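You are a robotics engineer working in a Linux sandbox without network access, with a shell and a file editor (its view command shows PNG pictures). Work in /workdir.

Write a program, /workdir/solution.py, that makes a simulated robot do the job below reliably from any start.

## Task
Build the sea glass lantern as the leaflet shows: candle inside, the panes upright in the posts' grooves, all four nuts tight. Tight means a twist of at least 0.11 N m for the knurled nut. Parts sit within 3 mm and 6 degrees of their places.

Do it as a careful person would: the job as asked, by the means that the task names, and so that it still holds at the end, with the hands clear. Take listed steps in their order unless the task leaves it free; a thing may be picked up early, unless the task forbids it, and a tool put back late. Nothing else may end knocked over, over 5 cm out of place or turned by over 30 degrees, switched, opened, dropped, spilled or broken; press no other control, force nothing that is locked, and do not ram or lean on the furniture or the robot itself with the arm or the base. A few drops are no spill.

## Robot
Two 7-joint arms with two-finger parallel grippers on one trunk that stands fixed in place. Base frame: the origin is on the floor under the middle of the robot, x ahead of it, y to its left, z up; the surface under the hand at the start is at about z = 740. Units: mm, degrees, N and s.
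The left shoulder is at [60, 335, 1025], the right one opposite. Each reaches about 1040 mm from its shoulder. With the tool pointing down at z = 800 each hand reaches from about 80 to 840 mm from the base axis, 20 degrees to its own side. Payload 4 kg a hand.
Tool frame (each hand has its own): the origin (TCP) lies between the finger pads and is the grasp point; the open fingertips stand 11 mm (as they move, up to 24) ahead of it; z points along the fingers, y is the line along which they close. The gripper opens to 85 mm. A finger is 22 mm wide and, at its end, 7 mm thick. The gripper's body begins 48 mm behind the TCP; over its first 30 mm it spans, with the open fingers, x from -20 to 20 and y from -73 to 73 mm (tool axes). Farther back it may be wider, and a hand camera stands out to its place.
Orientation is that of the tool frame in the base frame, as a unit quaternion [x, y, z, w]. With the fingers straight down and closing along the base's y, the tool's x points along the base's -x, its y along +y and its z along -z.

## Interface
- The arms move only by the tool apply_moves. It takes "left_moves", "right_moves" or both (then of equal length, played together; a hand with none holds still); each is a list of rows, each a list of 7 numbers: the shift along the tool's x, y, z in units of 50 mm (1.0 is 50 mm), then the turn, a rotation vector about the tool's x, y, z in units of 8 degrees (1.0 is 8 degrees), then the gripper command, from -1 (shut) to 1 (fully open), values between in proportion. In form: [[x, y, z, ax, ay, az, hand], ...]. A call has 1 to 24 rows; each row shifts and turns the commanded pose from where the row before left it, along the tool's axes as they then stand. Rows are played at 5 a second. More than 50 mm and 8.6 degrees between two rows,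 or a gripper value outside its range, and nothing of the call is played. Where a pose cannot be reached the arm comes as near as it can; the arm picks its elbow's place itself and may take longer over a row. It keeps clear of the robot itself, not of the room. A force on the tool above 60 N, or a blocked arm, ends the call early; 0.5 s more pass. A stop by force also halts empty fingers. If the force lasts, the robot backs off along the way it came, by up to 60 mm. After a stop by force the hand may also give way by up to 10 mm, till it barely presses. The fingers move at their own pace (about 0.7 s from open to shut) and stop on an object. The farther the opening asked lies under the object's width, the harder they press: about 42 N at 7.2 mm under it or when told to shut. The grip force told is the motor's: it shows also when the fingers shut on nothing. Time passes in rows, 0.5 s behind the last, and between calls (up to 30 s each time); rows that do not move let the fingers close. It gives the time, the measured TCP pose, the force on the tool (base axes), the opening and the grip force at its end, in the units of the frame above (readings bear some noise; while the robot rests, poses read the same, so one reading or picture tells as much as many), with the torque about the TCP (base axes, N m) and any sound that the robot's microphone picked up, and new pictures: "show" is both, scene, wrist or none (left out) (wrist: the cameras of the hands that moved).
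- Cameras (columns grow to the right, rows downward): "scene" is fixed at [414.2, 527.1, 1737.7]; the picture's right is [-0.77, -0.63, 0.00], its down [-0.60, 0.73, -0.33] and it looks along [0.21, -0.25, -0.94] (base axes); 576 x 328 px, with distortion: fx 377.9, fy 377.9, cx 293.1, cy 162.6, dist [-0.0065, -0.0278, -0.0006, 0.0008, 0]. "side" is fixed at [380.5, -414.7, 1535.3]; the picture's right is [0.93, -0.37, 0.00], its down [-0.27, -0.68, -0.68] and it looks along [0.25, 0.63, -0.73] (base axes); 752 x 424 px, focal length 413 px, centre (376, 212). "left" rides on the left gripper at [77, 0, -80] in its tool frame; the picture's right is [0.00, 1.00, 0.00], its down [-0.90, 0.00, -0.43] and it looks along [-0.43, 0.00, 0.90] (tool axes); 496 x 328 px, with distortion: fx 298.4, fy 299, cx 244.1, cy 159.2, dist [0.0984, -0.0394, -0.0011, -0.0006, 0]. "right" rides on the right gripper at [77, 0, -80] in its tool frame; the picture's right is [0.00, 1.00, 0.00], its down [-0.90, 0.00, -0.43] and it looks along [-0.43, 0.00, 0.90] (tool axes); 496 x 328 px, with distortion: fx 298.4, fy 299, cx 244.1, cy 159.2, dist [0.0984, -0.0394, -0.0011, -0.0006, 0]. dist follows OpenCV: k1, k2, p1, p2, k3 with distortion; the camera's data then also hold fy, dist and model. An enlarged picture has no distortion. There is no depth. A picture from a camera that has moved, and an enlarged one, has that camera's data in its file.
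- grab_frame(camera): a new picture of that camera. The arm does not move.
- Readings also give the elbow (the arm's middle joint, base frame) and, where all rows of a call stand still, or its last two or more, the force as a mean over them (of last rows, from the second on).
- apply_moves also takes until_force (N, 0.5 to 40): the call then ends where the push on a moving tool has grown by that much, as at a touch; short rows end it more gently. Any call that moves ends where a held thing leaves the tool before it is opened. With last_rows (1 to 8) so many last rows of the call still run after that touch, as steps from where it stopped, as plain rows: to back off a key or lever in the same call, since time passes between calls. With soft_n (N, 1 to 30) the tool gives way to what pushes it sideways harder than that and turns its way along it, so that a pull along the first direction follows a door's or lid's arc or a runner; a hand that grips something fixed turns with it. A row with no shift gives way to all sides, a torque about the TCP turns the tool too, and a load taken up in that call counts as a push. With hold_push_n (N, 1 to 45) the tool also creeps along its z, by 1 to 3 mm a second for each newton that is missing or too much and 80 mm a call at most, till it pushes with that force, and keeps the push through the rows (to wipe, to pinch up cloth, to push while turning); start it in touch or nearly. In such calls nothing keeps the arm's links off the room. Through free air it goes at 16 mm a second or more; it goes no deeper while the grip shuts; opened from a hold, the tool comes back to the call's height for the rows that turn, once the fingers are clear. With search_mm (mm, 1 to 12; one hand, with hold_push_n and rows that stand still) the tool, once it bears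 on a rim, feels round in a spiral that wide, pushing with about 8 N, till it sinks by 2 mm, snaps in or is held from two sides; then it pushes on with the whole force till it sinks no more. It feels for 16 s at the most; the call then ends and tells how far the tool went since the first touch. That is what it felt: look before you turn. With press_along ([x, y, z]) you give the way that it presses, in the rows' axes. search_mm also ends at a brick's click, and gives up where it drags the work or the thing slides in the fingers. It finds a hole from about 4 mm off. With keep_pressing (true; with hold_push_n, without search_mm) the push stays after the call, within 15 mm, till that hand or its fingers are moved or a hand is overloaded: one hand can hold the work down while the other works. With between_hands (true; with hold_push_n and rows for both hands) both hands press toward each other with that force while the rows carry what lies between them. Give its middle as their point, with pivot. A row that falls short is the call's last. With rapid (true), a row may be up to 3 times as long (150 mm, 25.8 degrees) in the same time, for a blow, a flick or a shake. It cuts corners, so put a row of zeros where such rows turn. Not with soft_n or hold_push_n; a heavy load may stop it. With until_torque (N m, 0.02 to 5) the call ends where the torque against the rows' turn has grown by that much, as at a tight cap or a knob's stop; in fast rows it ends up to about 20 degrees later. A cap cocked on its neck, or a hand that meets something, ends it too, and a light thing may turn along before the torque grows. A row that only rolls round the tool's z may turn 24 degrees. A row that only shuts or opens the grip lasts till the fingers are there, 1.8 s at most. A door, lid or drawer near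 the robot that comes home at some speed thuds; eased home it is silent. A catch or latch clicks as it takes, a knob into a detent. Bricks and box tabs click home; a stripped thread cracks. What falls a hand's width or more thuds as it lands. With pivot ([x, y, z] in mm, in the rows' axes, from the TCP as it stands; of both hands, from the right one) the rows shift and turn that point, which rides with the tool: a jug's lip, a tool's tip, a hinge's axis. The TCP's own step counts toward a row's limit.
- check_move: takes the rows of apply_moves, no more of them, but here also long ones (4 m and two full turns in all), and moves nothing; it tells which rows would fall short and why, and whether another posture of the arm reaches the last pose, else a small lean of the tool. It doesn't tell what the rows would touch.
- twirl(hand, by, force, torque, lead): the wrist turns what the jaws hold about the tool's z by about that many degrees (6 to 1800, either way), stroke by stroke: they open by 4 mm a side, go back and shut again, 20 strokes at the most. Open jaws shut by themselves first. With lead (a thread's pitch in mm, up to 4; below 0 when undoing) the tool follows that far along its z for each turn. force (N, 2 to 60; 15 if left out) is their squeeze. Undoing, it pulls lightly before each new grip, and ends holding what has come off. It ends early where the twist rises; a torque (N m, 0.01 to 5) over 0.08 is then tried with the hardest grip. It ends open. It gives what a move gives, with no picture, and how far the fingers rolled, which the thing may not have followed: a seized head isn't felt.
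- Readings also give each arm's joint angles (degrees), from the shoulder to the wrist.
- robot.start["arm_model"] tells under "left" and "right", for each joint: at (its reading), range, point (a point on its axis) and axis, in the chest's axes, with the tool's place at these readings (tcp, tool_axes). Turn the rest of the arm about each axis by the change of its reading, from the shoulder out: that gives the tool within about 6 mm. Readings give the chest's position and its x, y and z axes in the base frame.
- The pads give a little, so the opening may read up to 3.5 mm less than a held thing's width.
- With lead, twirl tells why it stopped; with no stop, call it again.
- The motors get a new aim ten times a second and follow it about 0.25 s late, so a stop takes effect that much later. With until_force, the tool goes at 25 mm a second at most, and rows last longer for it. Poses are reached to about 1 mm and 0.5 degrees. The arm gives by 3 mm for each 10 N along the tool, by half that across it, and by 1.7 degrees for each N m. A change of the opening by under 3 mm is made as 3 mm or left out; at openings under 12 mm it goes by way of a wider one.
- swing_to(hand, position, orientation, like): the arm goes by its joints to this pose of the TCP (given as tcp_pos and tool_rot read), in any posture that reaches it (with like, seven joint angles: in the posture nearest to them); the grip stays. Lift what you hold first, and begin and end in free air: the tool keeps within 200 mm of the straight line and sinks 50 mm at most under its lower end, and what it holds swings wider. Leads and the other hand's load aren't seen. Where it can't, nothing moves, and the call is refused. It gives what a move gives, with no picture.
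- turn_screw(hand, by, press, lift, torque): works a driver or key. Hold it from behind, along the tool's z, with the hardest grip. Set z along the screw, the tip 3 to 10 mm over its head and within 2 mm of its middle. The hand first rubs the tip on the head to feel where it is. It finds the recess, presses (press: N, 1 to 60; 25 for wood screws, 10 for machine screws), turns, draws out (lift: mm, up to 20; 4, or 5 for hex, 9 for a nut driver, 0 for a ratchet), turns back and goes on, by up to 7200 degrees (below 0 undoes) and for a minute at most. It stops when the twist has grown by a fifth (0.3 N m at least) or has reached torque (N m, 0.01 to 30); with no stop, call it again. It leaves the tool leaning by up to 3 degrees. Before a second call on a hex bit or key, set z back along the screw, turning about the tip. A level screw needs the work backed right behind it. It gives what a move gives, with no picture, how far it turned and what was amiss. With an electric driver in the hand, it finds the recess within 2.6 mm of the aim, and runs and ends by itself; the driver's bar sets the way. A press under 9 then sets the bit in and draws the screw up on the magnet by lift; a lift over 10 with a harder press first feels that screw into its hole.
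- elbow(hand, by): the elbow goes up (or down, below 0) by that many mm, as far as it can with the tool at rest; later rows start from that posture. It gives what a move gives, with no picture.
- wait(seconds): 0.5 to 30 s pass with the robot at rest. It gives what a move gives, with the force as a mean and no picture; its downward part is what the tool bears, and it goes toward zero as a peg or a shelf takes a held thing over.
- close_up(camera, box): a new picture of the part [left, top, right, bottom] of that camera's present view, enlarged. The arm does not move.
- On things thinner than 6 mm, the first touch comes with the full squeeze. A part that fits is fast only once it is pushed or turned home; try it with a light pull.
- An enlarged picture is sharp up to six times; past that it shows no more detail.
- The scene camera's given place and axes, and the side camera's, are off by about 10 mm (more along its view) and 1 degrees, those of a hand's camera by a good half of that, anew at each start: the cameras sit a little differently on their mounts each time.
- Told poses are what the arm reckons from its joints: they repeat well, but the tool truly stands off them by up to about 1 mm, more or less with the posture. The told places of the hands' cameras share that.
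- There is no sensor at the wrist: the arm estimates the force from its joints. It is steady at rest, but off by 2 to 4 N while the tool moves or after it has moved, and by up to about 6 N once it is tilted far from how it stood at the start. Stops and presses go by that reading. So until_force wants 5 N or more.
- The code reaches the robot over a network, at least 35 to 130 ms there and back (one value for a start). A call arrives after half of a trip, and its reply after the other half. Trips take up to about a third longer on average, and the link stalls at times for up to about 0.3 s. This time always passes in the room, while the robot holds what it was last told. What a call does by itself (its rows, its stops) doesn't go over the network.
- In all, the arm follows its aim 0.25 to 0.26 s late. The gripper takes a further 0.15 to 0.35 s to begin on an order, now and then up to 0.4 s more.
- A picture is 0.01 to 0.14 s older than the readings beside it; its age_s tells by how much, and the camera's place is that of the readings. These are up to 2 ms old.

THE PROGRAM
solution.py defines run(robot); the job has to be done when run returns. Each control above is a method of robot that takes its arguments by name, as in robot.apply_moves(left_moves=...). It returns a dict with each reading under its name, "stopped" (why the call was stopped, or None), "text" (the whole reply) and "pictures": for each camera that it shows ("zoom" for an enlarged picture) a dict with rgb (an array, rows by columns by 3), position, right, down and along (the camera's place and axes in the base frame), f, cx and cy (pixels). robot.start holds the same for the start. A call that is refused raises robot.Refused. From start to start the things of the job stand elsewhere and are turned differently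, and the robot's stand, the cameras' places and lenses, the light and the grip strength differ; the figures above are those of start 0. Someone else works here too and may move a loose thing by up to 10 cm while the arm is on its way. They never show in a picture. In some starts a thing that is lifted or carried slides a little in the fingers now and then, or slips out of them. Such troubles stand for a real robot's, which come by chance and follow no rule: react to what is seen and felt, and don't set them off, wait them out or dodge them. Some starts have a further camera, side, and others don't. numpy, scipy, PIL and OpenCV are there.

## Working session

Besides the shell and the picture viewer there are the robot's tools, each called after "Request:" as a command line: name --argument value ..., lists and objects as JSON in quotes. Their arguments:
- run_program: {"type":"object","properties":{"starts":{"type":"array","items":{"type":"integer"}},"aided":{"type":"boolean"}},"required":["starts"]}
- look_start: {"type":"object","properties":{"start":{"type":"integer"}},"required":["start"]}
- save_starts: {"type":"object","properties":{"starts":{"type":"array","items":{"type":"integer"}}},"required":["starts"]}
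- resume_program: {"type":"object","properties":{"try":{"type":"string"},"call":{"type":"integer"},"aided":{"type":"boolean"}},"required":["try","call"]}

Start 0 reads:
clock: 0.0
left_tcp_pos: [385.2, 510.6, 1007.7]
left_tool_rot: [0.0, 1.0, 0.0, 0.0]
left_contact_force: [0.0, 0.0, 0.0]
left_ft_torque: [0.0, 0.0, 0.0]
left_grip_width: 85.1
left_grasp_force: 0.1
left_joint angles: [-3.3, 11.7, 31.6, 102.2, -6.6, 68.0, -143.1]
left_elbow: [148.1, 341.1, 1435.9]
right_tcp_pos: [374.1, 37.1, 1051.1]
right_tool_rot: [0.0, 1.0, 0.0, -0.001]
right_contact_force: [0.0, 0.0, 0.0]
right_ft_torque: [0.0, 0.0, 0.0]
right_grip_width: 85.1
right_grasp_force: 0.0
right_joint angles: [51.8, 24.1, 4.1, 74.7, -1.7, 81.2, 132.2]
right_elbow: [170.8, -198.0, 1409.0]
chest position: [0.0, -0.1, 1024.7]
chest axes: [[1.0, 0.0, 0.0], [0.0, 1.0, 0.0], [0.0, 0.0, 1.0]]
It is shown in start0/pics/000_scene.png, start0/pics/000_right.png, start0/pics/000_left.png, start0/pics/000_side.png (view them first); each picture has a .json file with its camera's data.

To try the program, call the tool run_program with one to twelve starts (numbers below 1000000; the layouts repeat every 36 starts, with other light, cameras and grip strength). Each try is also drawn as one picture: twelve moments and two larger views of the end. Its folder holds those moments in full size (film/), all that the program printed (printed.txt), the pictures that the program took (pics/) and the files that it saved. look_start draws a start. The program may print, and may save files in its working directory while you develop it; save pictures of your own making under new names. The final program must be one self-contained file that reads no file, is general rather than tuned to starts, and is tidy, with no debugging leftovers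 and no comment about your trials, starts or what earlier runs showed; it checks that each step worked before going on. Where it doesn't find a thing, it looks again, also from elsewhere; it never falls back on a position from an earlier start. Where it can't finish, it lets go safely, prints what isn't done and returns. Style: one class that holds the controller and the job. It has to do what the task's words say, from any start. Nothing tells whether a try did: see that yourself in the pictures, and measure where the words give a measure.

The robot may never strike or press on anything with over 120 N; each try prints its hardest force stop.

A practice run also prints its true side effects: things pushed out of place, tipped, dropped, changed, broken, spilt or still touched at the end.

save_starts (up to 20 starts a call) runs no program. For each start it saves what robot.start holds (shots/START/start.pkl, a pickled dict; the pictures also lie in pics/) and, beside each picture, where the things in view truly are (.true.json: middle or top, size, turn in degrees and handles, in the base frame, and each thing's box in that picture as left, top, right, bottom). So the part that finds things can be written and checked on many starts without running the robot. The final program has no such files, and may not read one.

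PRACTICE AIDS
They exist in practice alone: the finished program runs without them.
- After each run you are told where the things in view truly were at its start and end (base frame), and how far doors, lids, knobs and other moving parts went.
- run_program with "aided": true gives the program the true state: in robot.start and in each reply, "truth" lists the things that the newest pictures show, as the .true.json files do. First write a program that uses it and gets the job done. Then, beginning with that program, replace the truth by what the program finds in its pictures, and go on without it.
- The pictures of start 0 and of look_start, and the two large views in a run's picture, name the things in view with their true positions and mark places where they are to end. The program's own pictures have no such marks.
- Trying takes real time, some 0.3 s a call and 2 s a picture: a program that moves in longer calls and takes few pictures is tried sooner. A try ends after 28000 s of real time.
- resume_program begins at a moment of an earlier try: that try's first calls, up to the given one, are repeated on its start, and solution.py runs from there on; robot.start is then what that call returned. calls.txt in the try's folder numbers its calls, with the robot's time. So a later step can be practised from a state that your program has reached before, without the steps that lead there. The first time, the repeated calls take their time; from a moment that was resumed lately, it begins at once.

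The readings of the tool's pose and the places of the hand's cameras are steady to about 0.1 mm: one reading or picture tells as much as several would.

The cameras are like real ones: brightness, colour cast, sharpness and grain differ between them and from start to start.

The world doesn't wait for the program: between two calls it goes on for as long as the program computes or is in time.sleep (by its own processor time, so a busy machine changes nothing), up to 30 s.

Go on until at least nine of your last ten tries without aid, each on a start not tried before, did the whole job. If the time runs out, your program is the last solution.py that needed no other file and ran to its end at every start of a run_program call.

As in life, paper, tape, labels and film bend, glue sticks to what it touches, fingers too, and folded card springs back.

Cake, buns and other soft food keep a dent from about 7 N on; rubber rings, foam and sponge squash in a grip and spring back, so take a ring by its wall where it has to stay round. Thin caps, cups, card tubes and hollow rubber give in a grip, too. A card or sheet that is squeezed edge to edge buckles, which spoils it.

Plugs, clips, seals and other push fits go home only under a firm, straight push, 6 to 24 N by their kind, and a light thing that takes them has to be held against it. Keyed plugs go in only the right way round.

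```bash
cd /workdir; ls -laR . | head -50; cat start0/pics/*.json; nproc; free -g; python3 -V
```

```text
.:
total 16
drwxr-xr-x  4 agent agent 4096 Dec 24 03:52 .
drwxr-xr-x 22 root  root  4096 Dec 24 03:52 ..
drwxr-xr-x  2 agent agent 4096 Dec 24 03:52 pics
drwxr-xr-x  3 agent agent 4096 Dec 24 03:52 start0

./pics:
total 8
drwxr-xr-x 2 agent agent 4096 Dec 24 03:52 .
drwxr-xr-x 4 agent agent 4096 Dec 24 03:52 ..

./start0:
total 12
drwxr-xr-x 3 agent agent 4096 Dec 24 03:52 .
drwxr-xr-x 4 agent agent 4096 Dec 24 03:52 ..
drwxr-xr-x 2 agent agent 4096 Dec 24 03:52 pics

./start0/pics:
total 1244
drwxr-xr-x 2 agent agent   4096 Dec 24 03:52 .
drwxr-xr-x 3 agent agent   4096 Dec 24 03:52 ..
-rw-r--r-- 1 agent agent    272 Jan  1  1970 000_left.json
-rw-r--r-- 1 agent agent 199985 Jan  1  1970 000_left.png
-rw-r--r-- 1 agent agent    271 Jan  1  1970 000_right.json
-rw-r--r-- 1 agent agent 253906 Jan  1  1970 000_right.png
-rw-r--r-- 1 agent agent    276 Jan  1  1970 000_scene.json
-rw-r--r-- 1 agent agent 284297 Jan  1  1970 000_scene.png
-rw-r--r-- 1 agent agent    196 Jan  1  1970 000_side.json
-rw-r--r-- 1 agent agent 504223 Jan  1  1970 000_side.png
{"position": [308.3, 511.1, 1088.3], "right": [-0.0008, 1.0, 0.001], "down": [0.9026, 0.0003, 0.4304], "along": [0.4304, 0.0012, -0.9026], "f": 298.4, "cx": 244.1, "cy": 159.2, "fy": 299.0, "dist": [0.0984, -0.0394, -0.0011, -0.0006, 0], "model": "radial", "age_s": 0.048}{"position": [296.9, 37.5, 1130.3], "right": [-0.0003, 1.0, 0.002], "down": [0.9029, -0.0006, 0.4299], "along": [0.4299, 0.002, -0.9029], "f": 298.4, "cx": 244.1, "cy": 159.2, "fy": 299.0, "dist": [0.0984, -0.0394, -0.0011, -0.0006, 0], "model": "radial", "age_s": 0.022}{"position": [414.2, 527.1, 1737.7], "right": [-0.774, -0.6332, 0.0], "down": [-0.5982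, 0.7313, -0.3277], "along": [0.2075, -0.2536, -0.9448], "f": 377.9, "cx": 293.1, "cy": 162.6, "fy": 377.9, "dist": [-0.0065, -0.0278, -0.0006, 0.0008, 0], "model": "radial", "age_s": 0.032}{"position": [380.5, -414.7, 1535.3], "right": [0.9308, -0.3656, 0.0], "down": [-0.2675, -0.681, -0.6817], "along": [0.2492, 0.6345, -0.7316], "f": 412.9, "cx": 376.0, "cy": 212.0, "age_s": 0.028}2
               total        used        free      shared  buff/cache   available
Mem:               3           0           3           0           0           3
Swap:              0           0           0
Python 3.13.15
```

View /workdir/start0/pics/000_scene.png

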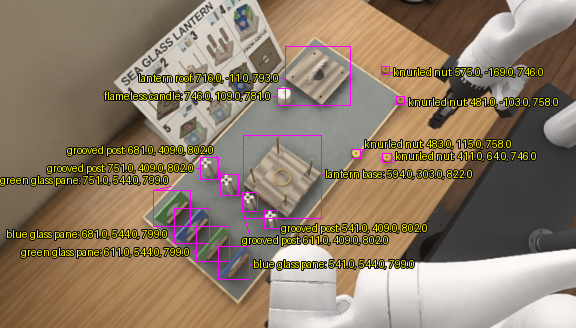

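View /workdir/start0/pics/000_right.png

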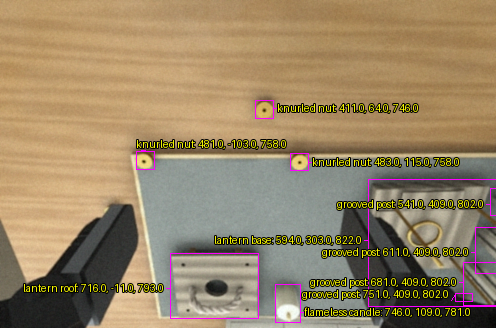

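View /workdir/start0/pics/000_left.png

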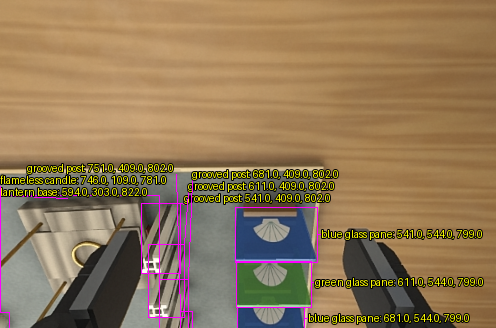

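View /workdir/start0/pics/000_side.png

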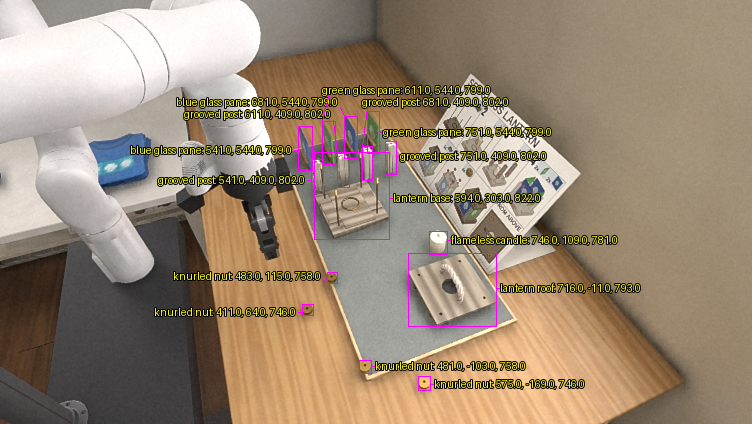

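Request:
save_starts --starts '[0,1,2,3,4,5,6,7,8,9,10,11,12,13,14,15,16,17,18,19]'

```text
shots/0: start.pkl, pics/000_scene.true.json, pics/000_right.true.json, pics/000_left.true.json, pics/000_side.true.json
shots/1: start.pkl, pics/000_scene.true.json, pics/000_right.true.json, pics/000_left.true.json, pics/000_side.true.json
shots/2: start.pkl, pics/000_scene.true.json, pics/000_right.true.json, pics/000_left.true.json, pics/000_side.true.json
shots/3: start.pkl, pics/000_scene.true.json, pics/000_right.true.json, pics/000_left.true.json, pics/000_side.true.json
shots/4: start.pkl, pics/000_scene.true.json, pics/000_right.true.json, pics/000_left.true.json, pics/000_side.true.json
shots/5: start.pkl, pics/000_scene.true.json, pics/000_right.true.json, pics/000_left.true.json, pics/000_side.true.json
shots/6: start.pkl, pics/000_scene.true.json, pics/000_right.true.json, pics/000_left.true.json, pics/000_side.true.json
shots/7: start.pkl, pics/000_scene.true.json, pics/000_right.true.json, pics/000_left.true.json, pics/000_side.true.json
shots/8: start.pkl, pics/000_scene.true.json, pics/000_right.true.json, pics/000_left.true.json, pics/000_side.true.json
shots/9: start.pkl, pics/000_scene.true.json, pics/000_right.true.json, pics/000_left.true.json, pics/000_side.true.json
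shots/10: start.pkl, pics/000_scene.true.json, pics/000_right.true.json, pics/000_left.true.json, pics/000_side.true.json
shots/11: start.pkl, pics/000_scene.true.json, pics/000_right.true.json, pics/000_left.true.json, pics/000_side.true.json
shots/12: start.pkl, pics/000_scene.true.json, pics/000_right.true.json, pics/000_left.true.json, pics/000_side.true.json
shots/13: start.pkl, pics/000_scene.true.json, pics/000_right.true.json, pics/000_left.true.json, pics/000_side.true.json
shots/14: start.pkl, pics/000_scene.true.json, pics/000_right.true.json, pics/000_left.true.json, pics/000_side.true.json
shots/15: start.pkl, pics/000_scene.true.json, pics/000_right.true.json, pics/000_left.true.json, pics/000_side.true.json
shots/16: start.pkl, pics/000_scene.true.json, pics/000_right.true.json, pics/000_left.true.json, pics/000_side.true.json
shots/17: start.pkl, pics/000_scene.true.json, pics/000_right.true.json, pics/000_left.true.json, pics/000_side.true.json
shots/18: start.pkl, pics/000_scene.true.json, pics/000_right.true.json, pics/000_left.true.json, pics/000_side.true.json
shots/19: start.pkl, pics/000_scene.true.json, pics/000_right.true.json, pics/000_left.true.json, pics/000_side.true.json
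```

Request:
look_start --start 1

```text
clock: 0.0
left_tcp_pos: [417.6, 496.7, 1102.6]
left_tool_rot: [0.0, 1.0, 0.0, 0.0]
left_contact_force: [0.0, 0.0, 0.0]
left_ft_torque: [0.0, 0.0, 0.0]
left_grip_width: 85.2
left_grasp_force: 0.1
left_joint angles: [6.9, 12.4, 41.3, 84.6, -8.2, 86.0, -145.7]
left_elbow: [155.0, 326.1, 1435.2]
right_tcp_pos: [452.9, 79.9, 1056.6]
right_tool_rot: [0.0, 1.0, 0.0, 0.0]
right_contact_force: [0.0, 0.0, 0.0]
right_ft_torque: [0.0, 0.0, 0.0]
right_grip_width: 85.2
right_grasp_force: 0.0
right_joint angles: [46.2, 37.0, 0.2, 52.0, -0.1, 91.0, 134.0]
right_elbow: [238.8, -151.1, 1361.0]
chest position: [-0.0, -0.2, 1025.0]
chest axes: [[1.0, 0.0, 0.0], [0.0, 1.0, 0.0], [0.0, 0.0, 1.0]]
pictures: runs/002_start1/pics/000_scene.png, runs/002_start1/pics/000_right.png, runs/002_start1/pics/000_left.png, runs/002_start1/pics/000_side.png
```

Request:
save_starts --starts '[20,21,22,23,24,25,26,27,28,29,30,31,32,33,34,35]'

```text
shots/20: start.pkl, pics/000_scene.true.json, pics/000_right.true.json, pics/000_left.true.json, pics/000_side.true.json
shots/21: start.pkl, pics/000_scene.true.json, pics/000_right.true.json, pics/000_left.true.json, pics/000_side.true.json
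shots/22: start.pkl, pics/000_scene.true.json, pics/000_right.true.json, pics/000_left.true.json, pics/000_side.true.json
shots/23: start.pkl, pics/000_scene.true.json, pics/000_right.true.json, pics/000_left.true.json, pics/000_side.true.json
shots/24: start.pkl, pics/000_scene.true.json, pics/000_right.true.json, pics/000_left.true.json, pics/000_side.true.json
shots/25: start.pkl, pics/000_scene.true.json, pics/000_right.true.json, pics/000_left.true.json, pics/000_side.true.json
shots/26: start.pkl, pics/000_scene.true.json, pics/000_right.true.json, pics/000_left.true.json, pics/000_side.true.json
shots/27: start.pkl, pics/000_scene.true.json, pics/000_right.true.json, pics/000_left.true.json, pics/000_side.true.json
shots/28: start.pkl, pics/000_scene.true.json, pics/000_right.true.json, pics/000_left.true.json, pics/000_side.true.json
shots/29: start.pkl, pics/000_scene.true.json, pics/000_right.true.json, pics/000_left.true.json, pics/000_side.true.json
shots/30: start.pkl, pics/000_scene.true.json, pics/000_right.true.json, pics/000_left.true.json, pics/000_side.true.json
shots/31: start.pkl, pics/000_scene.true.json, pics/000_right.true.json, pics/000_left.true.json, pics/000_side.true.json
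shots/32: start.pkl, pics/000_scene.true.json, pics/000_right.true.json, pics/000_left.true.json, pics/000_side.true.json
shots/33: start.pkl, pics/000_scene.true.json, pics/000_right.true.json, pics/000_left.true.json, pics/000_side.true.json
shots/34: start.pkl, pics/000_scene.true.json, pics/000_right.true.json, pics/000_left.true.json, pics/000_side.true.json
shots/35: start.pkl, pics/000_scene.true.json, pics/000_right.true.json, pics/000_left.true.json, pics/000_side.true.json
```

```bash
cd /workdir; ls shots/0 shots/0/pics; cat shots/0/pics/000_scene.true.json; echo; python3 -c "
import pickle
d=pickle.load(open('shots/0/start.pkl','rb'))
for k,v in d.items():
    if k=='pictures':
        for c,p in v.items():
            print(c,{kk:(vv if kk!='rgb' else vv.shape) for kk,vv in p.items()})
    else: print(k,repr(v))
"; pip list 2>/dev/null
```

```text
shots/0:
pics
start.pkl

shots/0/pics:
000_left.json
000_left.png
000_left.true.json
000_right.json
000_right.png
000_right.true.json
000_scene.json
000_scene.png
000_scene.true.json
000_side.json
000_side.png
000_side.true.json
{"time_s": 0.0, "things": [{"name": "lantern base", "centre": [594.0, 303.0, 822.0], "size": [150.0, 152.0, 140.0], "yaw": -178.0, "tilt": 0, "foot_top_z": [752.0, 892.0], "box": [243, 135, 321, 218]}, {"name": "flameless candle", "centre": [746.0, 109.0, 781.0], "size": [38.0, 38.0, 58.0], "yaw": 90.0, "tilt": 0, "foot_top_z": [752.0, 810.0], "box": [277, 88, 291, 105]}, {"name": "grooved post", "centre": [541.0, 409.0, 802.0], "size": [22.0, 22.0, 100.0], "yaw": -90.0, "tilt": 0, "foot_top_z": [752.0, 852.0], "box": [264, 210, 277, 228]}, {"name": "grooved post", "centre": [611.0, 409.0, 802.0], "size": [22.0, 22.0, 100.0], "yaw": -90.0, "tilt": 0, "foot_top_z": [752.0, 852.0], "box": [242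, 192, 257, 211]}, {"name": "grooved post", "centre": [681.0, 409.0, 802.0], "size": [22.0, 22.0, 100.0], "yaw": -90.0, "tilt": 0, "foot_top_z": [752.0, 852.0], "box": [220, 174, 238, 195]}, {"name": "grooved post", "centre": [751.0, 409.0, 802.0], "size": [22.0, 22.0, 100.0], "yaw": -90.0, "tilt": 0, "foot_top_z": [752.0, 852.0], "box": [200, 157, 218, 179]}, {"name": "blue glass pane", "centre": [681.0, 544.0, 799.0], "size": [89.0, 5.0, 95.0], "yaw": -90.0, "tilt": 0, "foot_top_z": [752.0, 847.0], "box": [174, 208, 209, 243]}, {"name": "green glass pane", "centre": [611.0, 544.0, 799.0], "size": [89.0, 5.0, 95.0], "yaw": -90.0, "tilt": 0, "foot_top_z": [752.0, 847.0], "box": [196, 226, 229, 261]}, {"name": "green glass pane", "centre": [751.0, 544.0, 799.0], "size": [89.0, 5.0, 95.0], "yaw": -90.0, "tilt": 0, "foot_top_z": [752.0, 847.0], "box": [153, 190, 190, 226]}, {"name": "blue glass pane", "centre": [541.0, 544.0, 799.0], "size": [89.0, 5.0, 95.0], "yaw": -90.0, "tilt": 0, "foot_top_z": [752.0, 847.0], "box": [218, 246, 249, 279]}, {"name": "lantern roof", "centre": [716.0, -11.0, 793.0], "size": [140.0, 140.0, 57.0], "yaw": -90.0, "tilt": 0, "foot_top_z": [764.0, 821.0], "box": [285, 46, 350, 105]}, {"name": "knurled nut", "centre": [575.0, -169.0, 746.0], "size": [23.0, 23.0, 12.0], "yaw": 119.0, "tilt": 0, "foot_top_z": [740.0, 752.0], "box": [381, 66, 389, 74]}, {"name": "knurled nut", "centre": [481.0, -103.0, 758.0], "size": [23.0, 23.0, 12.0], "yaw": -63.0, "tilt": 0, "foot_top_z": [752.0, 764.0], "box": [396, 96, 404, 104]}, {"name": "knurled nut", "centre": [483.0, 115.0, 758.0], "size": [23.0, 23.0, 12.0], "yaw": 81.0, "tilt": 0, "foot_top_z": [752.0, 764.0], "box": [351, 149, 360, 158]}, {"name": "knurled nut", "centre": [411.0, 64.0, 746.0], "size":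 [23.0, 23.0, 12.0], "yaw": 52.0, "tilt": 0, "foot_top_z": [740.0, 752.0], "box": [382, 153, 391, 162]}]}
stopped None
text 'clock: 0.0\nleft_tcp_pos: [385.2, 510.6, 1007.7]\nleft_tool_rot: [0.0, 1.0, 0.0, 0.0]\nleft_contact_force: [0.0, 0.0, 0.0]\nleft_ft_torque: [0.0, 0.0, 0.0]\nleft_grip_width: 85.1\nleft_grasp_force: 0.1\nleft_joint angles: [-3.3, 11.7, 31.6, 102.2, -6.6, 68.0, -143.1]\nleft_elbow: [148.1, 341.1, 1435.9]\nright_tcp_pos: [374.1, 37.1, 1051.1]\nright_tool_rot: [0.0, 1.0, 0.0, -0.001]\nright_contact_force: [0.0, 0.0, 0.0]\nright_ft_torque: [0.0, 0.0, 0.0]\nright_grip_width: 85.1\nright_grasp_force: 0.0\nright_joint angles: [51.8, 24.1, 4.1, 74.7, -1.7, 81.2, 132.2]\nright_elbow: [170.8, -198.0, 1409.0]\nchest position: [0.0, -0.1, 1024.7]\nchest axes: [[1.0, 0.0, 0.0], [0.0, 1.0, 0.0], [0.0, 0.0, 1.0]]'
clock 0.0
left_tcp_pos [385.2, 510.6, 1007.7]
left_tool_rot [0.0, 1.0, 0.0, 0.0]
left_contact_force [0.0, 0.0, 0.0]
left_ft_torque [0.0, 0.0, 0.0]
left_grip_width 85.1
left_grasp_force 0.1
left_joint angles [-3.3, 11.7, 31.6, 102.2, -6.6, 68.0, -143.1]
left_elbow [148.1, 341.1, 1435.9]
right_tcp_pos [374.1, 37.1, 1051.1]
right_tool_rot [0.0, 1.0, 0.0, -0.001]
right_contact_force [0.0, 0.0, 0.0]
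right_ft_torque [0.0, 0.0, 0.0]
right_grip_width 85.1
right_grasp_force 0.0
right_joint angles [51.8, 24.1, 4.1, 74.7, -1.7, 81.2, 132.2]
right_elbow [170.8, -198.0, 1409.0]
chest position [0.0, -0.1, 1024.7]
chest axes [[1.0, 0.0, 0.0], [0.0, 1.0, 0.0], [0.0, 0.0, 1.0]]
scene {'position': array([ 414.2,  527.1, 1737.7]), 'right': array([-0.774 , -0.6332,  0.    ]), 'down': array([-0.5982,  0.7313, -0.3277]), 'along': array([ 0.2075, -0.2536, -0.9448]), 'f': 377.9, 'cx': 293.1, 'cy': 162.6, 'fy': 377.9, 'dist': array([-0.0065, -0.0278, -0.0006,  0.0008,  0.    ]), 'model': 'radial', 'age_s': 0.032, 'rgb': (328, 576, 3)}
right {'position': array([ 296.9,   37.5, 1130.3]), 'right': array([-3.e-04,  1.e+00,  2.e-03]), 'down': array([ 9.029e-01, -6.000e-04,  4.299e-01]), 'along': array([ 0.4299,  0.002 , -0.9029]), 'f': 298.4, 'cx': 244.1, 'cy': 159.2, 'fy': 299.0, 'dist': array([ 0.0984, -0.0394, -0.0011, -0.0006,  0.    ]), 'model': 'radial', 'age_s': 0.022, 'rgb': (328, 496, 3)}
left {'position': array([ 308.3,  511.1, 1088.3]), 'right': array([-8.e-04,  1.e+00,  1.e-03]), 'down': array([9.026e-01, 3.000e-04, 4.304e-01]), 'along': array([ 0.4304,  0.0012, -0.9026]), 'f': 298.4, 'cx': 244.1, 'cy': 159.2, 'fy': 299.0, 'dist': array([ 0.0984, -0.0394, -0.0011, -0.0006,  0.    ]), 'model': 'radial', 'age_s': 0.048, 'rgb': (328, 496, 3)}
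side {'position': array([ 380.5, -414.7, 1535.3]), 'right': array([ 0.9308, -0.3656,  0.    ]), 'down': array([-0.2675, -0.681 , -0.6817]), 'along': array([ 0.2492,  0.6345, -0.7316]), 'f': 412.9, 'cx': 376.0, 'cy': 212.0, 'age_s': 0.028, 'rgb': (424, 752, 3)}
arm_model {'left': {'at': [-3.27, 11.74, 31.64, 102.16, -6.63, 67.96, -143.15], 'range': [[-175.0, 175.0], [-126.0, 126.0], [-175.0, 175.0], [2.0, 145.0], [-175.0, 175.0], [-117.0, 117.0], [-175.0, 175.0]], 'point': [[60.0, 330.0, -128.4], [59.7, 335.4, 0.0], [102.1, 344.2, 206.0], [148.4, 341.4, 411.3], [306.5, 452.0, 332.3], [385.1, 510.8, 292.5], [385.2, 510.6, 125.1]], 'axis': [[0.0, 0.0, -1.0], [-0.057, 0.9984, 0.0], [0.2031, 0.0116, 0.9791], [-0.5614, 0.8207, 0.1067], [0.7415, 0.556, -0.3756], [-0.6, 0.8, -0.0003], [-0.0001, -0.0005, -1.0]], 'slides': [False, False, False, False, False, False, False], 'tcp': [385.2, 510.5, -17.0], 'tool_axes': [[-1.0, -0.0004, 0.0001], [-0.0004, 1.0, -0.0005], [-0.0001, -0.0005, -1.0]]}, 'right': {'at': [51.79, 24.1, 4.07, 74.75, -1.74, 81.22, 132.2], 'range': [[-175.0, 175.0], [-126.0, 126.0], [-175.0, 175.0], [2.0, 145.0], [-175.0, 175.0], [-117.0, 117.0], [-175.0, 175.0]], 'point': [[60.0, -330.0, -128.4], [64.2, -333.3, 0.0], [122.4, -269.8, 192.0], [170.8, -198.0, 383.9], [304.4, -41.1, 351.8], [374.5, 36.6, 335.7], [374.2, 36.8, 168.2]], 'axis': [[0.0, 0.0, 1.0], [-0.7857, 0.6186, 0.0], [-0.2526, -0.3209, -0.9128], [-0.7437, 0.6679, -0.029], [-0.6636, -0.7323, 0.1528], [-0.7409, 0.6716, 0.001], [0.0009, -0.0006, 1.0]], 'slides': [False, False, False, False, False, False, False], 'tcp': [374.1, 36.9, 26.2], 'tool_axes': [[-1.0, -0.0002, 0.0009], [-0.0002, 1.0, 0.0006], [-0.0009, 0.0006, -1.0]]}}
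```

```bash
cd /workdir; mkdir -p tmp; python3 -c "
import cv2,scipy,numpy;print(cv2.__version__,scipy.__version__,numpy.__version__)
import json,glob,pickle
for s in range(36):
    th={}
    for f in glob.glob(f'shots/{s}/pics/*.true.json'):
        for t in json.load(open(f))['things']:
            th[(t['name'],tuple(t['centre']))]=t
    d=pickle.load(open(f'shots/{s}/start.pkl','rb'))
    print('==',s,list(d['pictures']),d['left_tcp_pos'],d['right_tcp_pos'],d['chest position'],d['pictures']['scene']['position'], d['pictures']['left']['f'], d['pictures']['left']['rgb'].shape)
    if s<8:
      for k in sorted(th):
        t=th[k];print('   ',t['name'],t['centre'],t['size'],t['yaw'],t['tilt'],t['foot_top_z'],{a:b for a,b in t.items() if a not in ('name','centre','size','yaw','tilt','foot_top_z','box')})
"
python3 -c "
import cv2,numpy as np
for k in range(3):
    ims=[cv2.imread(f'shots/{s}/pics/000_scene.png') for s in range(k*12,k*12+12)]
    ims=[cv2.resize(i,(576,328)) for i in ims]
    cv2.imwrite(f'tmp/m{k}.png',np.vstack([np.hstack(ims[i*3:i*3+3]) for i in range(4)]))
"; python3 -c "import matplotlib" ; python3 -c "import torch"; python3 -c "import sklearn"; which gcc g++ cc
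```

```text
4.12.0 1.16.1 2.3.5
== 0 ['scene', 'right', 'left', 'side'] [385.2, 510.6, 1007.7] [374.1, 37.1, 1051.1] [0.0, -0.1, 1024.7] [ 414.2  527.1 1737.7] 298.4 (328, 496, 3)
    blue glass pane [541.0, 544.0, 799.0] [89.0, 5.0, 95.0] -90.0 0 [752.0, 847.0] {}
    blue glass pane [681.0, 544.0, 799.0] [89.0, 5.0, 95.0] -90.0 0 [752.0, 847.0] {}
    flameless candle [746.0, 109.0, 781.0] [38.0, 38.0, 58.0] 90.0 0 [752.0, 810.0] {}
    green glass pane [611.0, 544.0, 799.0] [89.0, 5.0, 95.0] -90.0 0 [752.0, 847.0] {}
    green glass pane [751.0, 544.0, 799.0] [89.0, 5.0, 95.0] -90.0 0 [752.0, 847.0] {}
    grooved post [541.0, 409.0, 802.0] [22.0, 22.0, 100.0] -90.0 0 [752.0, 852.0] {}
    grooved post [611.0, 409.0, 802.0] [22.0, 22.0, 100.0] -90.0 0 [752.0, 852.0] {}
    grooved post [681.0, 409.0, 802.0] [22.0, 22.0, 100.0] -90.0 0 [752.0, 852.0] {}
    grooved post [751.0, 409.0, 802.0] [22.0, 22.0, 100.0] -90.0 0 [752.0, 852.0] {}
    knurled nut [411.0, 64.0, 746.0] [23.0, 23.0, 12.0] 52.0 0 [740.0, 752.0] {}
    knurled nut [481.0, -103.0, 758.0] [23.0, 23.0, 12.0] -63.0 0 [752.0, 764.0] {}
    knurled nut [483.0, 115.0, 758.0] [23.0, 23.0, 12.0] 81.0 0 [752.0, 764.0] {}
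    knurled nut [575.0, -169.0, 746.0] [23.0, 23.0, 12.0] 119.0 0 [740.0, 752.0] {}
    lantern base [594.0, 303.0, 822.0] [150.0, 152.0, 140.0] -178.0 0 [752.0, 892.0] {}
    lantern roof [716.0, -11.0, 793.0] [140.0, 140.0, 57.0] -90.0 0 [764.0, 821.0] {}
== 1 ['scene', 'right', 'left', 'side'] [417.6, 496.7, 1102.6] [452.9, 79.9, 1056.6] [-0.0, -0.2, 1025.0] [ 426.6  260.3 1775. ] 298.4 (328, 496, 3)
    blue glass pane [541.0, 544.0, 799.0] [89.0, 5.0, 95.0] -90.0 0 [752.0, 847.0] {}
    blue glass pane [681.0, 544.0, 799.0] [89.0, 5.0, 95.0] -90.0 0 [752.0, 847.0] {}
    flameless candle [684.0, 115.0, 781.0] [38.0, 38.0, 58.0] -157.0 0 [752.0, 810.0] {}
    green glass pane [611.0, 544.0, 799.0] [89.0, 5.0, 95.0] -90.0 0 [752.0, 847.0] {}
    green glass pane [751.0, 544.0, 799.0] [89.0, 5.0, 95.0] -90.0 0 [752.0, 847.0] {}
    grooved post [541.0, 409.0, 802.0] [22.0, 22.0, 100.0] -90.0 0 [752.0, 852.0] {}
    grooved post [611.0, 409.0, 802.0] [22.0, 22.0, 100.0] -90.0 0 [752.0, 852.0] {}
    grooved post [681.0, 409.0, 802.0] [22.0, 22.0, 100.0] -90.0 0 [752.0, 852.0] {}
    grooved post [751.0, 409.0, 802.0] [22.0, 22.0, 100.0] -90.0 0 [752.0, 852.0] {}
    knurled nut [420.0, 271.0, 746.0] [23.0, 23.0, 12.0] 179.0 0 [740.0, 752.0] {}
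    knurled nut [507.0, 29.0, 758.0] [23.0, 23.0, 12.0] 94.0 0 [752.0, 764.0] {}
    knurled nut [525.0, 341.0, 758.0] [23.0, 23.0, 12.0] -6.0 0 [752.0, 764.0] {}
    knurled nut [548.0, -27.0, 758.0] [23.0, 23.0, 12.0] -80.0 0 [752.0, 764.0] {}
    lantern base [679.0, 278.0, 822.0] [150.0, 152.0, 140.0] -97.0 0 [752.0, 892.0] {}
    lantern roof [716.0, -11.0, 793.0] [140.0, 140.0, 57.0] -90.0 0 [764.0, 821.0] {}
    lantern work board [646.0, 244.0, 757.0] [740.0, 340.0, 34.0] -90.0 0 [740.0, 774.0] {}
== 2 ['scene', 'right', 'left', 'side'] [451.3, 457.6, 1047.8] [375.0, 26.4, 1077.1] [0.1, 0.3, 1024.9] [ 474.2  355.9 1755. ] 298.4 (328, 496, 3)
    blue glass pane [591.0, 494.0, 799.0] [89.0, 5.0, 95.0] -90.0 0 [752.0, 847.0] {}
    blue glass pane [731.0, 494.0, 799.0] [89.0, 5.0, 95.0] -90.0 0 [752.0, 847.0] {}
    flameless candle [742.0, 64.0, 781.0] [38.0, 38.0, 58.0] 163.0 0 [752.0, 810.0] {}
    green glass pane [661.0, 494.0, 799.0] [89.0, 5.0, 95.0] -90.0 0 [752.0, 847.0] {}
    green glass pane [801.0, 494.0, 799.0] [89.0, 5.0, 95.0] -90.0 0 [752.0, 847.0] {}
    grooved post [591.0, 359.0, 802.0] [22.0, 22.0, 100.0] -90.0 0 [752.0, 852.0] {}
    grooved post [661.0, 359.0, 802.0] [22.0, 22.0, 100.0] -90.0 0 [752.0, 852.0] {}
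    grooved post [731.0, 359.0, 802.0] [22.0, 22.0, 100.0] -90.0 0 [752.0, 852.0] {}
    grooved post [801.0, 359.0, 802.0] [22.0, 22.0, 100.0] -90.0 0 [752.0, 852.0] {}
    knurled nut [470.0, 126.0, 746.0] [23.0, 23.0, 12.0] 154.0 0 [740.0, 752.0] {}
    knurled nut [531.0, -39.0, 758.0] [23.0, 23.0, 12.0] 37.0 0 [752.0, 764.0] {}
    knurled nut [547.0, 90.0, 758.0] [23.0, 23.0, 12.0] 74.0 0 [752.0, 764.0] {}
    knurled nut [632.0, -145.0, 758.0] [23.0, 23.0, 12.0] -158.0 0 [752.0, 764.0] {}
    lantern base [712.0, 232.0, 822.0] [150.0, 152.0, 140.0] 16.0 0 [752.0, 892.0] {}
    lantern roof [766.0, -61.0, 793.0] [140.0, 140.0, 57.0] -90.0 0 [764.0, 821.0] {}
== 3 ['scene', 'right', 'left', 'side'] [485.9, 471.1, 1072.8] [375.9, -15.9, 1007.7] [0.0, 0.0, 1024.8] [ 350.5  209.1 1762.3] 298.4 (328, 496, 3)
    blue glass pane [591.0, 494.0, 799.0] [89.0, 5.0, 95.0] -90.0 0 [752.0, 847.0] {}
    blue glass pane [731.0, 494.0, 799.0] [89.0, 5.0, 95.0] -90.0 0 [752.0, 847.0] {}
    flameless candle [788.0, 259.0, 781.0] [38.0, 38.0, 58.0] 38.0 0 [752.0, 810.0] {}
    green glass pane [661.0, 494.0, 799.0] [89.0, 5.0, 95.0] -90.0 0 [752.0, 847.0] {}
    green glass pane [801.0, 494.0, 799.0] [89.0, 5.0, 95.0] -90.0 0 [752.0, 847.0] {}
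    grooved post [591.0, 359.0, 802.0] [22.0, 22.0, 100.0] -90.0 0 [752.0, 852.0] {}
    grooved post [661.0, 359.0, 802.0] [22.0, 22.0, 100.0] -90.0 0 [752.0, 852.0] {}
    grooved post [731.0, 359.0, 802.0] [22.0, 22.0, 100.0] -90.0 0 [752.0, 852.0] {}
    grooved post [801.0, 359.0, 802.0] [22.0, 22.0, 100.0] -90.0 0 [752.0, 852.0] {}
    knurled nut [478.0, 282.0, 746.0] [23.0, 23.0, 12.0] -81.0 0 [740.0, 752.0] {}
    knurled nut [500.0, 75.0, 746.0] [23.0, 23.0, 12.0] 9.0 0 [740.0, 752.0] {}
    knurled nut [533.0, -199.0, 746.0] [23.0, 23.0, 12.0] 120.0 0 [740.0, 752.0] {}
    knurled nut [541.0, -2.0, 758.0] [23.0, 23.0, 12.0] 6.0 0 [752.0, 764.0] {}
    lantern base [656.0, 225.0, 822.0] [150.0, 152.0, 140.0] 103.0 0 [752.0, 892.0] {}
    lantern roof [766.0, -61.0, 793.0] [140.0, 140.0, 57.0] -90.0 0 [764.0, 821.0] {}
== 4 ['scene', 'right', 'left', 'side'] [471.9, 525.5, 1032.5] [369.9, 70.0, 1012.7] [-0.0, -0.0, 1024.8] [ 291.4  340.4 1711.9] 298.4 (328, 496, 3)
    blue glass pane [591.0, 494.0, 799.0] [89.0, 5.0, 95.0] -90.0 0 [752.0, 847.0] {}
    blue glass pane [731.0, 494.0, 799.0] [89.0, 5.0, 95.0] -90.0 0 [752.0, 847.0] {}
    flameless candle [671.0, 68.0, 781.0] [38.0, 38.0, 58.0] 112.0 0 [752.0, 810.0] {}
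    green glass pane [661.0, 494.0, 799.0] [89.0, 5.0, 95.0] -90.0 0 [752.0, 847.0] {}
    green glass pane [801.0, 494.0, 799.0] [89.0, 5.0, 95.0] -90.0 0 [752.0, 847.0] {}
    grooved post [591.0, 359.0, 802.0] [22.0, 22.0, 100.0] -90.0 0 [752.0, 852.0] {}
    grooved post [661.0, 359.0, 802.0] [22.0, 22.0, 100.0] -90.0 0 [752.0, 852.0] {}
    grooved post [731.0, 359.0, 802.0] [22.0, 22.0, 100.0] -90.0 0 [752.0, 852.0] {}
    grooved post [801.0, 359.0, 802.0] [22.0, 22.0, 100.0] -90.0 0 [752.0, 852.0] {}
    knurled nut [384.0, -16.0, 746.0] [23.0, 23.0, 12.0] -78.0 0 [740.0, 752.0] {}
    knurled nut [480.0, 270.0, 746.0] [23.0, 23.0, 12.0] 92.0 0 [740.0, 752.0] {}
    knurled nut [565.0, -91.0, 758.0] [23.0, 23.0, 12.0] 176.0 0 [752.0, 764.0] {}
    knurled nut [607.0, 327.0, 758.0] [23.0, 23.0, 12.0] 97.0 0 [752.0, 764.0] {}
    lantern base [721.0, 238.0, 822.0] [150.0, 152.0, 140.0] -88.0 0 [752.0, 892.0] {}
    lantern roof [766.0, -61.0, 793.0] [140.0, 140.0, 57.0] -90.0 0 [764.0, 821.0] {}
    lantern work board [696.0, 194.0, 757.0] [740.0, 340.0, 34.0] -90.0 0 [740.0, 774.0] {}
== 5 ['scene', 'right', 'left', 'side'] [438.8, 465.1, 1107.0] [375.2, 29.3, 1097.0] [0.2, 0.1, 1024.8] [ 437.3   73.2 1760.1] 298.4 (328, 496, 3)
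    blue glass pane [591.0, 594.0, 799.0] [89.0, 5.0, 95.0] -90.0 0 [752.0, 847.0] {}
    blue glass pane [731.0, 594.0, 799.0] [89.0, 5.0, 95.0] -90.0 0 [752.0, 847.0] {}
    flameless candle [651.0, 181.0, 781.0] [38.0, 38.0, 58.0] -177.0 0 [752.0, 810.0] {}
    green glass pane [661.0, 594.0, 799.0] [89.0, 5.0, 95.0] -90.0 0 [752.0, 847.0] {}
    green glass pane [801.0, 594.0, 799.0] [89.0, 5.0, 95.0] -90.0 0 [752.0, 847.0] {}
    grooved post [591.0, 459.0, 802.0] [22.0, 22.0, 100.0] -90.0 0 [752.0, 852.0] {}
    grooved post [661.0, 459.0, 802.0] [22.0, 22.0, 100.0] -90.0 0 [752.0, 852.0] {}
    grooved post [731.0, 459.0, 802.0] [22.0, 22.0, 100.0] -90.0 0 [752.0, 852.0] {}
    grooved post [801.0, 459.0, 802.0] [22.0, 22.0, 100.0] -90.0 0 [752.0, 852.0] {}
    knurled nut [470.0, 39.0, 746.0] [23.0, 23.0, 12.0] 141.0 0 [740.0, 752.0] {}
    knurled nut [481.0, 132.0, 746.0] [23.0, 23.0, 12.0] 81.0 0 [740.0, 752.0] {}
    knurled nut [533.0, -95.0, 746.0] [23.0, 23.0, 12.0] -174.0 0 [740.0, 752.0] {}
    knurled nut [551.0, 11.0, 758.0] [23.0, 23.0, 12.0] 63.0 0 [752.0, 764.0] {}
    lantern base [664.0, 329.0, 822.0] [150.0, 152.0, 140.0] 88.0 0 [752.0, 892.0] {}
    lantern roof [766.0, 39.0, 793.0] [140.0, 140.0, 57.0] -90.0 0 [764.0, 821.0] {}
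== 6 ['scene', 'right', 'left', 'side'] [415.8, 469.2, 1077.5] [371.9, 58.2, 1015.6] [-0.1, -0.2, 1024.8] [ 428.5  124.9 1753.2] 298.4 (328, 496, 3)
    blue glass pane [541.0, 594.0, 799.0] [89.0, 5.0, 95.0] -90.0 0 [752.0, 847.0] {}
    blue glass pane [681.0, 594.0, 799.0] [89.0, 5.0, 95.0] -90.0 0 [752.0, 847.0] {}
    flameless candle [745.0, 340.0, 781.0] [38.0, 38.0, 58.0] -75.0 0 [752.0, 810.0] {}
    green glass pane [611.0, 594.0, 799.0] [89.0, 5.0, 95.0] -90.0 0 [752.0, 847.0] {}
    green glass pane [751.0, 594.0, 799.0] [89.0, 5.0, 95.0] -90.0 0 [752.0, 847.0] {}
    grooved post [541.0, 459.0, 802.0] [22.0, 22.0, 100.0] -90.0 0 [752.0, 852.0] {}
    grooved post [611.0, 459.0, 802.0] [22.0, 22.0, 100.0] -90.0 0 [752.0, 852.0] {}
    grooved post [681.0, 459.0, 802.0] [22.0, 22.0, 100.0] -90.0 0 [752.0, 852.0] {}
    grooved post [751.0, 459.0, 802.0] [22.0, 22.0, 100.0] -90.0 0 [752.0, 852.0] {}
    knurled nut [356.0, 26.0, 746.0] [23.0, 23.0, 12.0] -158.0 0 [740.0, 752.0] {}
    knurled nut [446.0, -23.0, 746.0] [23.0, 23.0, 12.0] 104.0 0 [740.0, 752.0] {}
    knurled nut [449.0, 102.0, 746.0] [23.0, 23.0, 12.0] -68.0 180 [740.0, 752.0] {}
    knurled nut [507.0, 275.0, 758.0] [23.0, 23.0, 12.0] -29.0 0 [752.0, 764.0] {}
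    lantern base [645.0, 294.0, 822.0] [150.0, 152.0, 140.0] -90.0 0 [752.0, 892.0] {}
    lantern roof [716.0, 39.0, 793.0] [140.0, 140.0, 57.0] -90.0 0 [764.0, 821.0] {}
    lantern work board [646.0, 294.0, 757.0] [740.0, 340.0, 34.0] -90.0 0 [740.0, 774.0] {}
== 7 ['scene', 'right', 'left', 'side'] [440.5, 481.4, 1107.0] [374.9, 28.9, 1097.0] [0.2, -0.1, 1024.8] [ 359.6  289.5 1764.4] 298.4 (328, 496, 3)
    blue glass pane [591.0, 594.0, 799.0] [89.0, 5.0, 95.0] -90.0 0 [752.0, 847.0] {}
    blue glass pane [731.0, 594.0, 799.0] [89.0, 5.0, 95.0] -90.0 0 [752.0, 847.0] {}
    flameless candle [662.0, 185.0, 781.0] [38.0, 38.0, 58.0] -125.0 0 [752.0, 810.0] {}
    green glass pane [661.0, 594.0, 799.0] [89.0, 5.0, 95.0] -90.0 0 [752.0, 847.0] {}
    green glass pane [801.0, 594.0, 799.0] [89.0, 5.0, 95.0] -90.0 0 [752.0, 847.0] {}
    grooved post [591.0, 459.0, 802.0] [22.0, 22.0, 100.0] -90.0 0 [752.0, 852.0] {}
    grooved post [661.0, 459.0, 802.0] [22.0, 22.0, 100.0] -90.0 0 [752.0, 852.0] {}
    grooved post [731.0, 459.0, 802.0] [22.0, 22.0, 100.0] -90.0 0 [752.0, 852.0] {}
    grooved post [801.0, 459.0, 802.0] [22.0, 22.0, 100.0] -90.0 0 [752.0, 852.0] {}
    knurled nut [528.0, -28.0, 758.0] [23.0, 23.0, 12.0] 3.0 0 [752.0, 764.0] {}
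    knurled nut [533.0, 403.0, 758.0] [23.0, 23.0, 12.0] -169.0 0 [752.0, 764.0] {}
    knurled nut [628.0, -15.0, 758.0] [23.0, 23.0, 12.0] -134.0 0 [752.0, 764.0] {}
    knurled nut [655.0, -98.0, 746.0] [23.0, 23.0, 12.0] -101.0 0 [740.0, 752.0] {}
    lantern base [734.0, 349.0, 822.0] [150.0, 152.0, 140.0] -72.0 0 [752.0, 892.0] {}
    lantern roof [766.0, 39.0, 793.0] [140.0, 140.0, 57.0] -90.0 0 [764.0, 821.0] {}
== 8 ['scene', 'right', 'left', 'side'] [465.1, 482.4, 1077.8] [375.9, 13.0, 1071.5] [-0.1, -0.0, 1024.8] [ 403.9  -57.2 1712.1] 298.4 (328, 496, 3)
== 9 ['scene', 'right', 'left', 'side'] [533.8, 524.6, 1010.3] [375.6, -21.4, 1066.1] [0.1, 0.1, 1024.9] [ 413.   -88.9 1708.2] 298.4 (328, 496, 3)
== 10 ['scene', 'right', 'left', 'side'] [475.5, 482.3, 1082.6] [376.2, 5.7, 1030.4] [0.0, 0.1, 1024.8] [ 395.8  -65.2 1716.6] 298.4 (328, 496, 3)
== 11 ['scene', 'right', 'left', 'side'] [391.8, 534.7, 1004.9] [375.3, 31.6, 1003.2] [0.0, 0.1, 1024.7] [ 418.7  195.5 1782.7] 298.4 (328, 496, 3)
== 12 ['scene', 'right', 'left', 'side'] [501.8, 460.5, 1058.8] [374.0, 32.6, 1040.9] [0.1, 0.2, 1024.8] [ 400.1  288.6 1760.2] 298.4 (328, 496, 3)
== 13 ['scene', 'right', 'left', 'side'] [414.9, 618.9, 1010.5] [376.0, 16.1, 1000.4] [-0.2, -0.1, 1024.8] [ 360.    55.9 1733. ] 298.4 (328, 496, 3)
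== 14 ['scene', 'right', 'left', 'side'] [470.6, 584.0, 1021.9] [373.8, 39.5, 1028.3] [0.0, 0.1, 1024.6] [ 361.   273.8 1776.1] 298.4 (328, 496, 3)
== 15 ['scene', 'right', 'left', 'side'] [323.6, 503.8, 1042.8] [372.3, 49.8, 1093.4] [0.1, 0.1, 1024.6] [ 292.1  423.4 1727.8] 298.4 (328, 496, 3)
== 16 ['scene', 'right', 'left', 'side'] [415.7, 469.1, 1078.6] [376.2, 14.0, 1030.0] [-0.1, 0.0, 1024.8] [ 417.8  415.5 1760.8] 298.4 (328, 496, 3)
== 17 ['scene', 'right', 'left', 'side'] [385.7, 550.9, 1095.5] [373.3, 45.3, 1005.4] [0.1, 0.2, 1024.7] [ 522.8  176.2 1779.7] 298.4 (328, 496, 3)
== 18 ['scene', 'right', 'left', 'side'] [501.2, 561.0, 1014.6] [373.9, 42.9, 1078.4] [0.0, -0.0, 1024.9] [ 310.7  312.9 1765.3] 298.4 (328, 496, 3)
== 19 ['scene', 'right', 'left', 'side'] [462.0, 625.7, 1059.6] [376.2, 7.9, 1101.7] [-0.0, -0.1, 1024.8] [ 309.4  465.2 2096.7] 298.4 (328, 496, 3)
== 20 ['scene', 'right', 'left', 'side'] [479.0, 567.4, 1046.0] [375.9, 17.5, 1004.4] [0.2, 0.0, 1024.7] [ 412.9  272.4 1784.4] 298.4 (328, 496, 3)
== 21 ['scene', 'right', 'left', 'side'] [484.8, 608.5, 1031.9] [374.0, 36.5, 1061.5] [-0.0, -0.0, 1024.6] [ 380.8  265.8 1774.6] 298.4 (328, 496, 3)
== 22 ['scene', 'right', 'left', 'side'] [414.3, 489.2, 1087.4] [373.7, 44.1, 1001.6] [0.0, -0.0, 1024.7] [ 193.6  118.6 2092.6] 298.4 (328, 496, 3)
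== 23 ['scene', 'right', 'left', 'side'] [416.1, 520.9, 1105.5] [374.4, 38.7, 1092.2] [-0.1, 0.0, 1024.7] [ 340.3  249.1 1753.6] 298.4 (328, 496, 3)
== 24 ['scene', 'right', 'left', 'side'] [417.9, 602.2, 1083.6] [376.0, 6.1, 1004.2] [0.0, -0.1, 1024.8] [ 383.   146.9 1769.7] 298.4 (328, 496, 3)
== 25 ['scene', 'right', 'left', 'side'] [462.0, 541.4, 1089.1] [375.9, 4.3, 1044.5] [0.2, -0.1, 1024.8] [ 391.8  327.2 1753.4] 298.4 (328, 496, 3)
== 26 ['scene', 'right', 'left', 'side'] [506.1, 557.0, 1044.9] [375.5, 20.8, 1103.4] [-0.0, 0.1, 1025.0] [ 442.4  201.2 1773.5] 298.4 (328, 496, 3)
== 27 ['scene', 'right', 'left', 'side'] [462.5, 569.6, 1093.1] [370.5, 66.8, 977.0] [0.0, 0.2, 1024.8] [ 328.8   73.9 1741.7] 298.4 (328, 496, 3)
== 28 ['scene', 'right', 'left', 'side'] [410.6, 507.8, 1106.7] [375.2, 24.3, 1016.6] [-0.1, -0.0, 1024.8] [ 407.1  364.6 1762.9] 298.4 (328, 496, 3)
== 29 ['scene', 'right', 'left', 'side'] [421.5, 492.2, 1102.3] [375.4, 24.9, 1068.1] [0.1, -0.1, 1024.7] [ 571.5  136.4 1810.6] 298.4 (328, 496, 3)
== 30 ['scene', 'right', 'left', 'side'] [411.3, 500.6, 1088.9] [369.6, 70.0, 976.6] [0.1, 0.2, 1024.8] [ 364.   364.7 1760.8] 298.4 (328, 496, 3)
== 31 ['scene', 'right', 'left', 'side'] [416.9, 468.7, 1089.6] [375.2, 30.2, 1008.0] [0.0, 0.1, 1024.8] [ 379.4  392.9 1780.4] 298.4 (328, 496, 3)
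== 32 ['scene', 'right', 'left', 'side'] [346.2, 511.1, 998.7] [374.9, 31.2, 1048.2] [-0.2, 0.1, 1024.9] [ 421.9  259.1 1772. ] 298.4 (328, 496, 3)
== 33 ['scene', 'right', 'left', 'side'] [468.1, 502.9, 1019.6] [453.1, 74.8, 1032.7] [-0.1, -0.1, 1024.8] [ 208.3  -45.2 2042.5] 298.4 (328, 496, 3)
== 34 ['scene', 'right', 'left', 'side'] [509.2, 485.2, 1044.2] [376.5, -1.9, 1094.5] [0.1, 0.0, 1024.6] [ 442.2   60.2 1755.8] 298.4 (328, 496, 3)
== 35 ['scene', 'right', 'left', 'side'] [445.8, 582.5, 1036.3] [372.3, 53.5, 1055.8] [-0.2, -0.0, 1024.8] [ 416.6   86.  1801.8] 298.4 (328, 496, 3)Traceback (most recent call last):
  File "<string>", line 1, in <module>
    import matplotlib
ModuleNotFoundError: No module named 'matplotlib'
Traceback (most recent call last):
  File "<string>", line 1, in <module>
    import torch
ModuleNotFoundError: No module named 'torch'
Traceback (most recent call last):
  File "<string>", line 1, in <module>
    import sklearn
ModuleNotFoundError: No module named 'sklearn'
which: no gcc in (/usr/local/sbin:/usr/local/bin:/usr/sbin:/usr/bin:/sbin:/bin)
which: no g++ in (/usr/local/sbin:/usr/local/bin:/usr/sbin:/usr/bin:/sbin:/bin)
which: no cc in (/usr/local/sbin:/usr/local/bin:/usr/sbin:/usr/bin:/sbin:/bin)
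```

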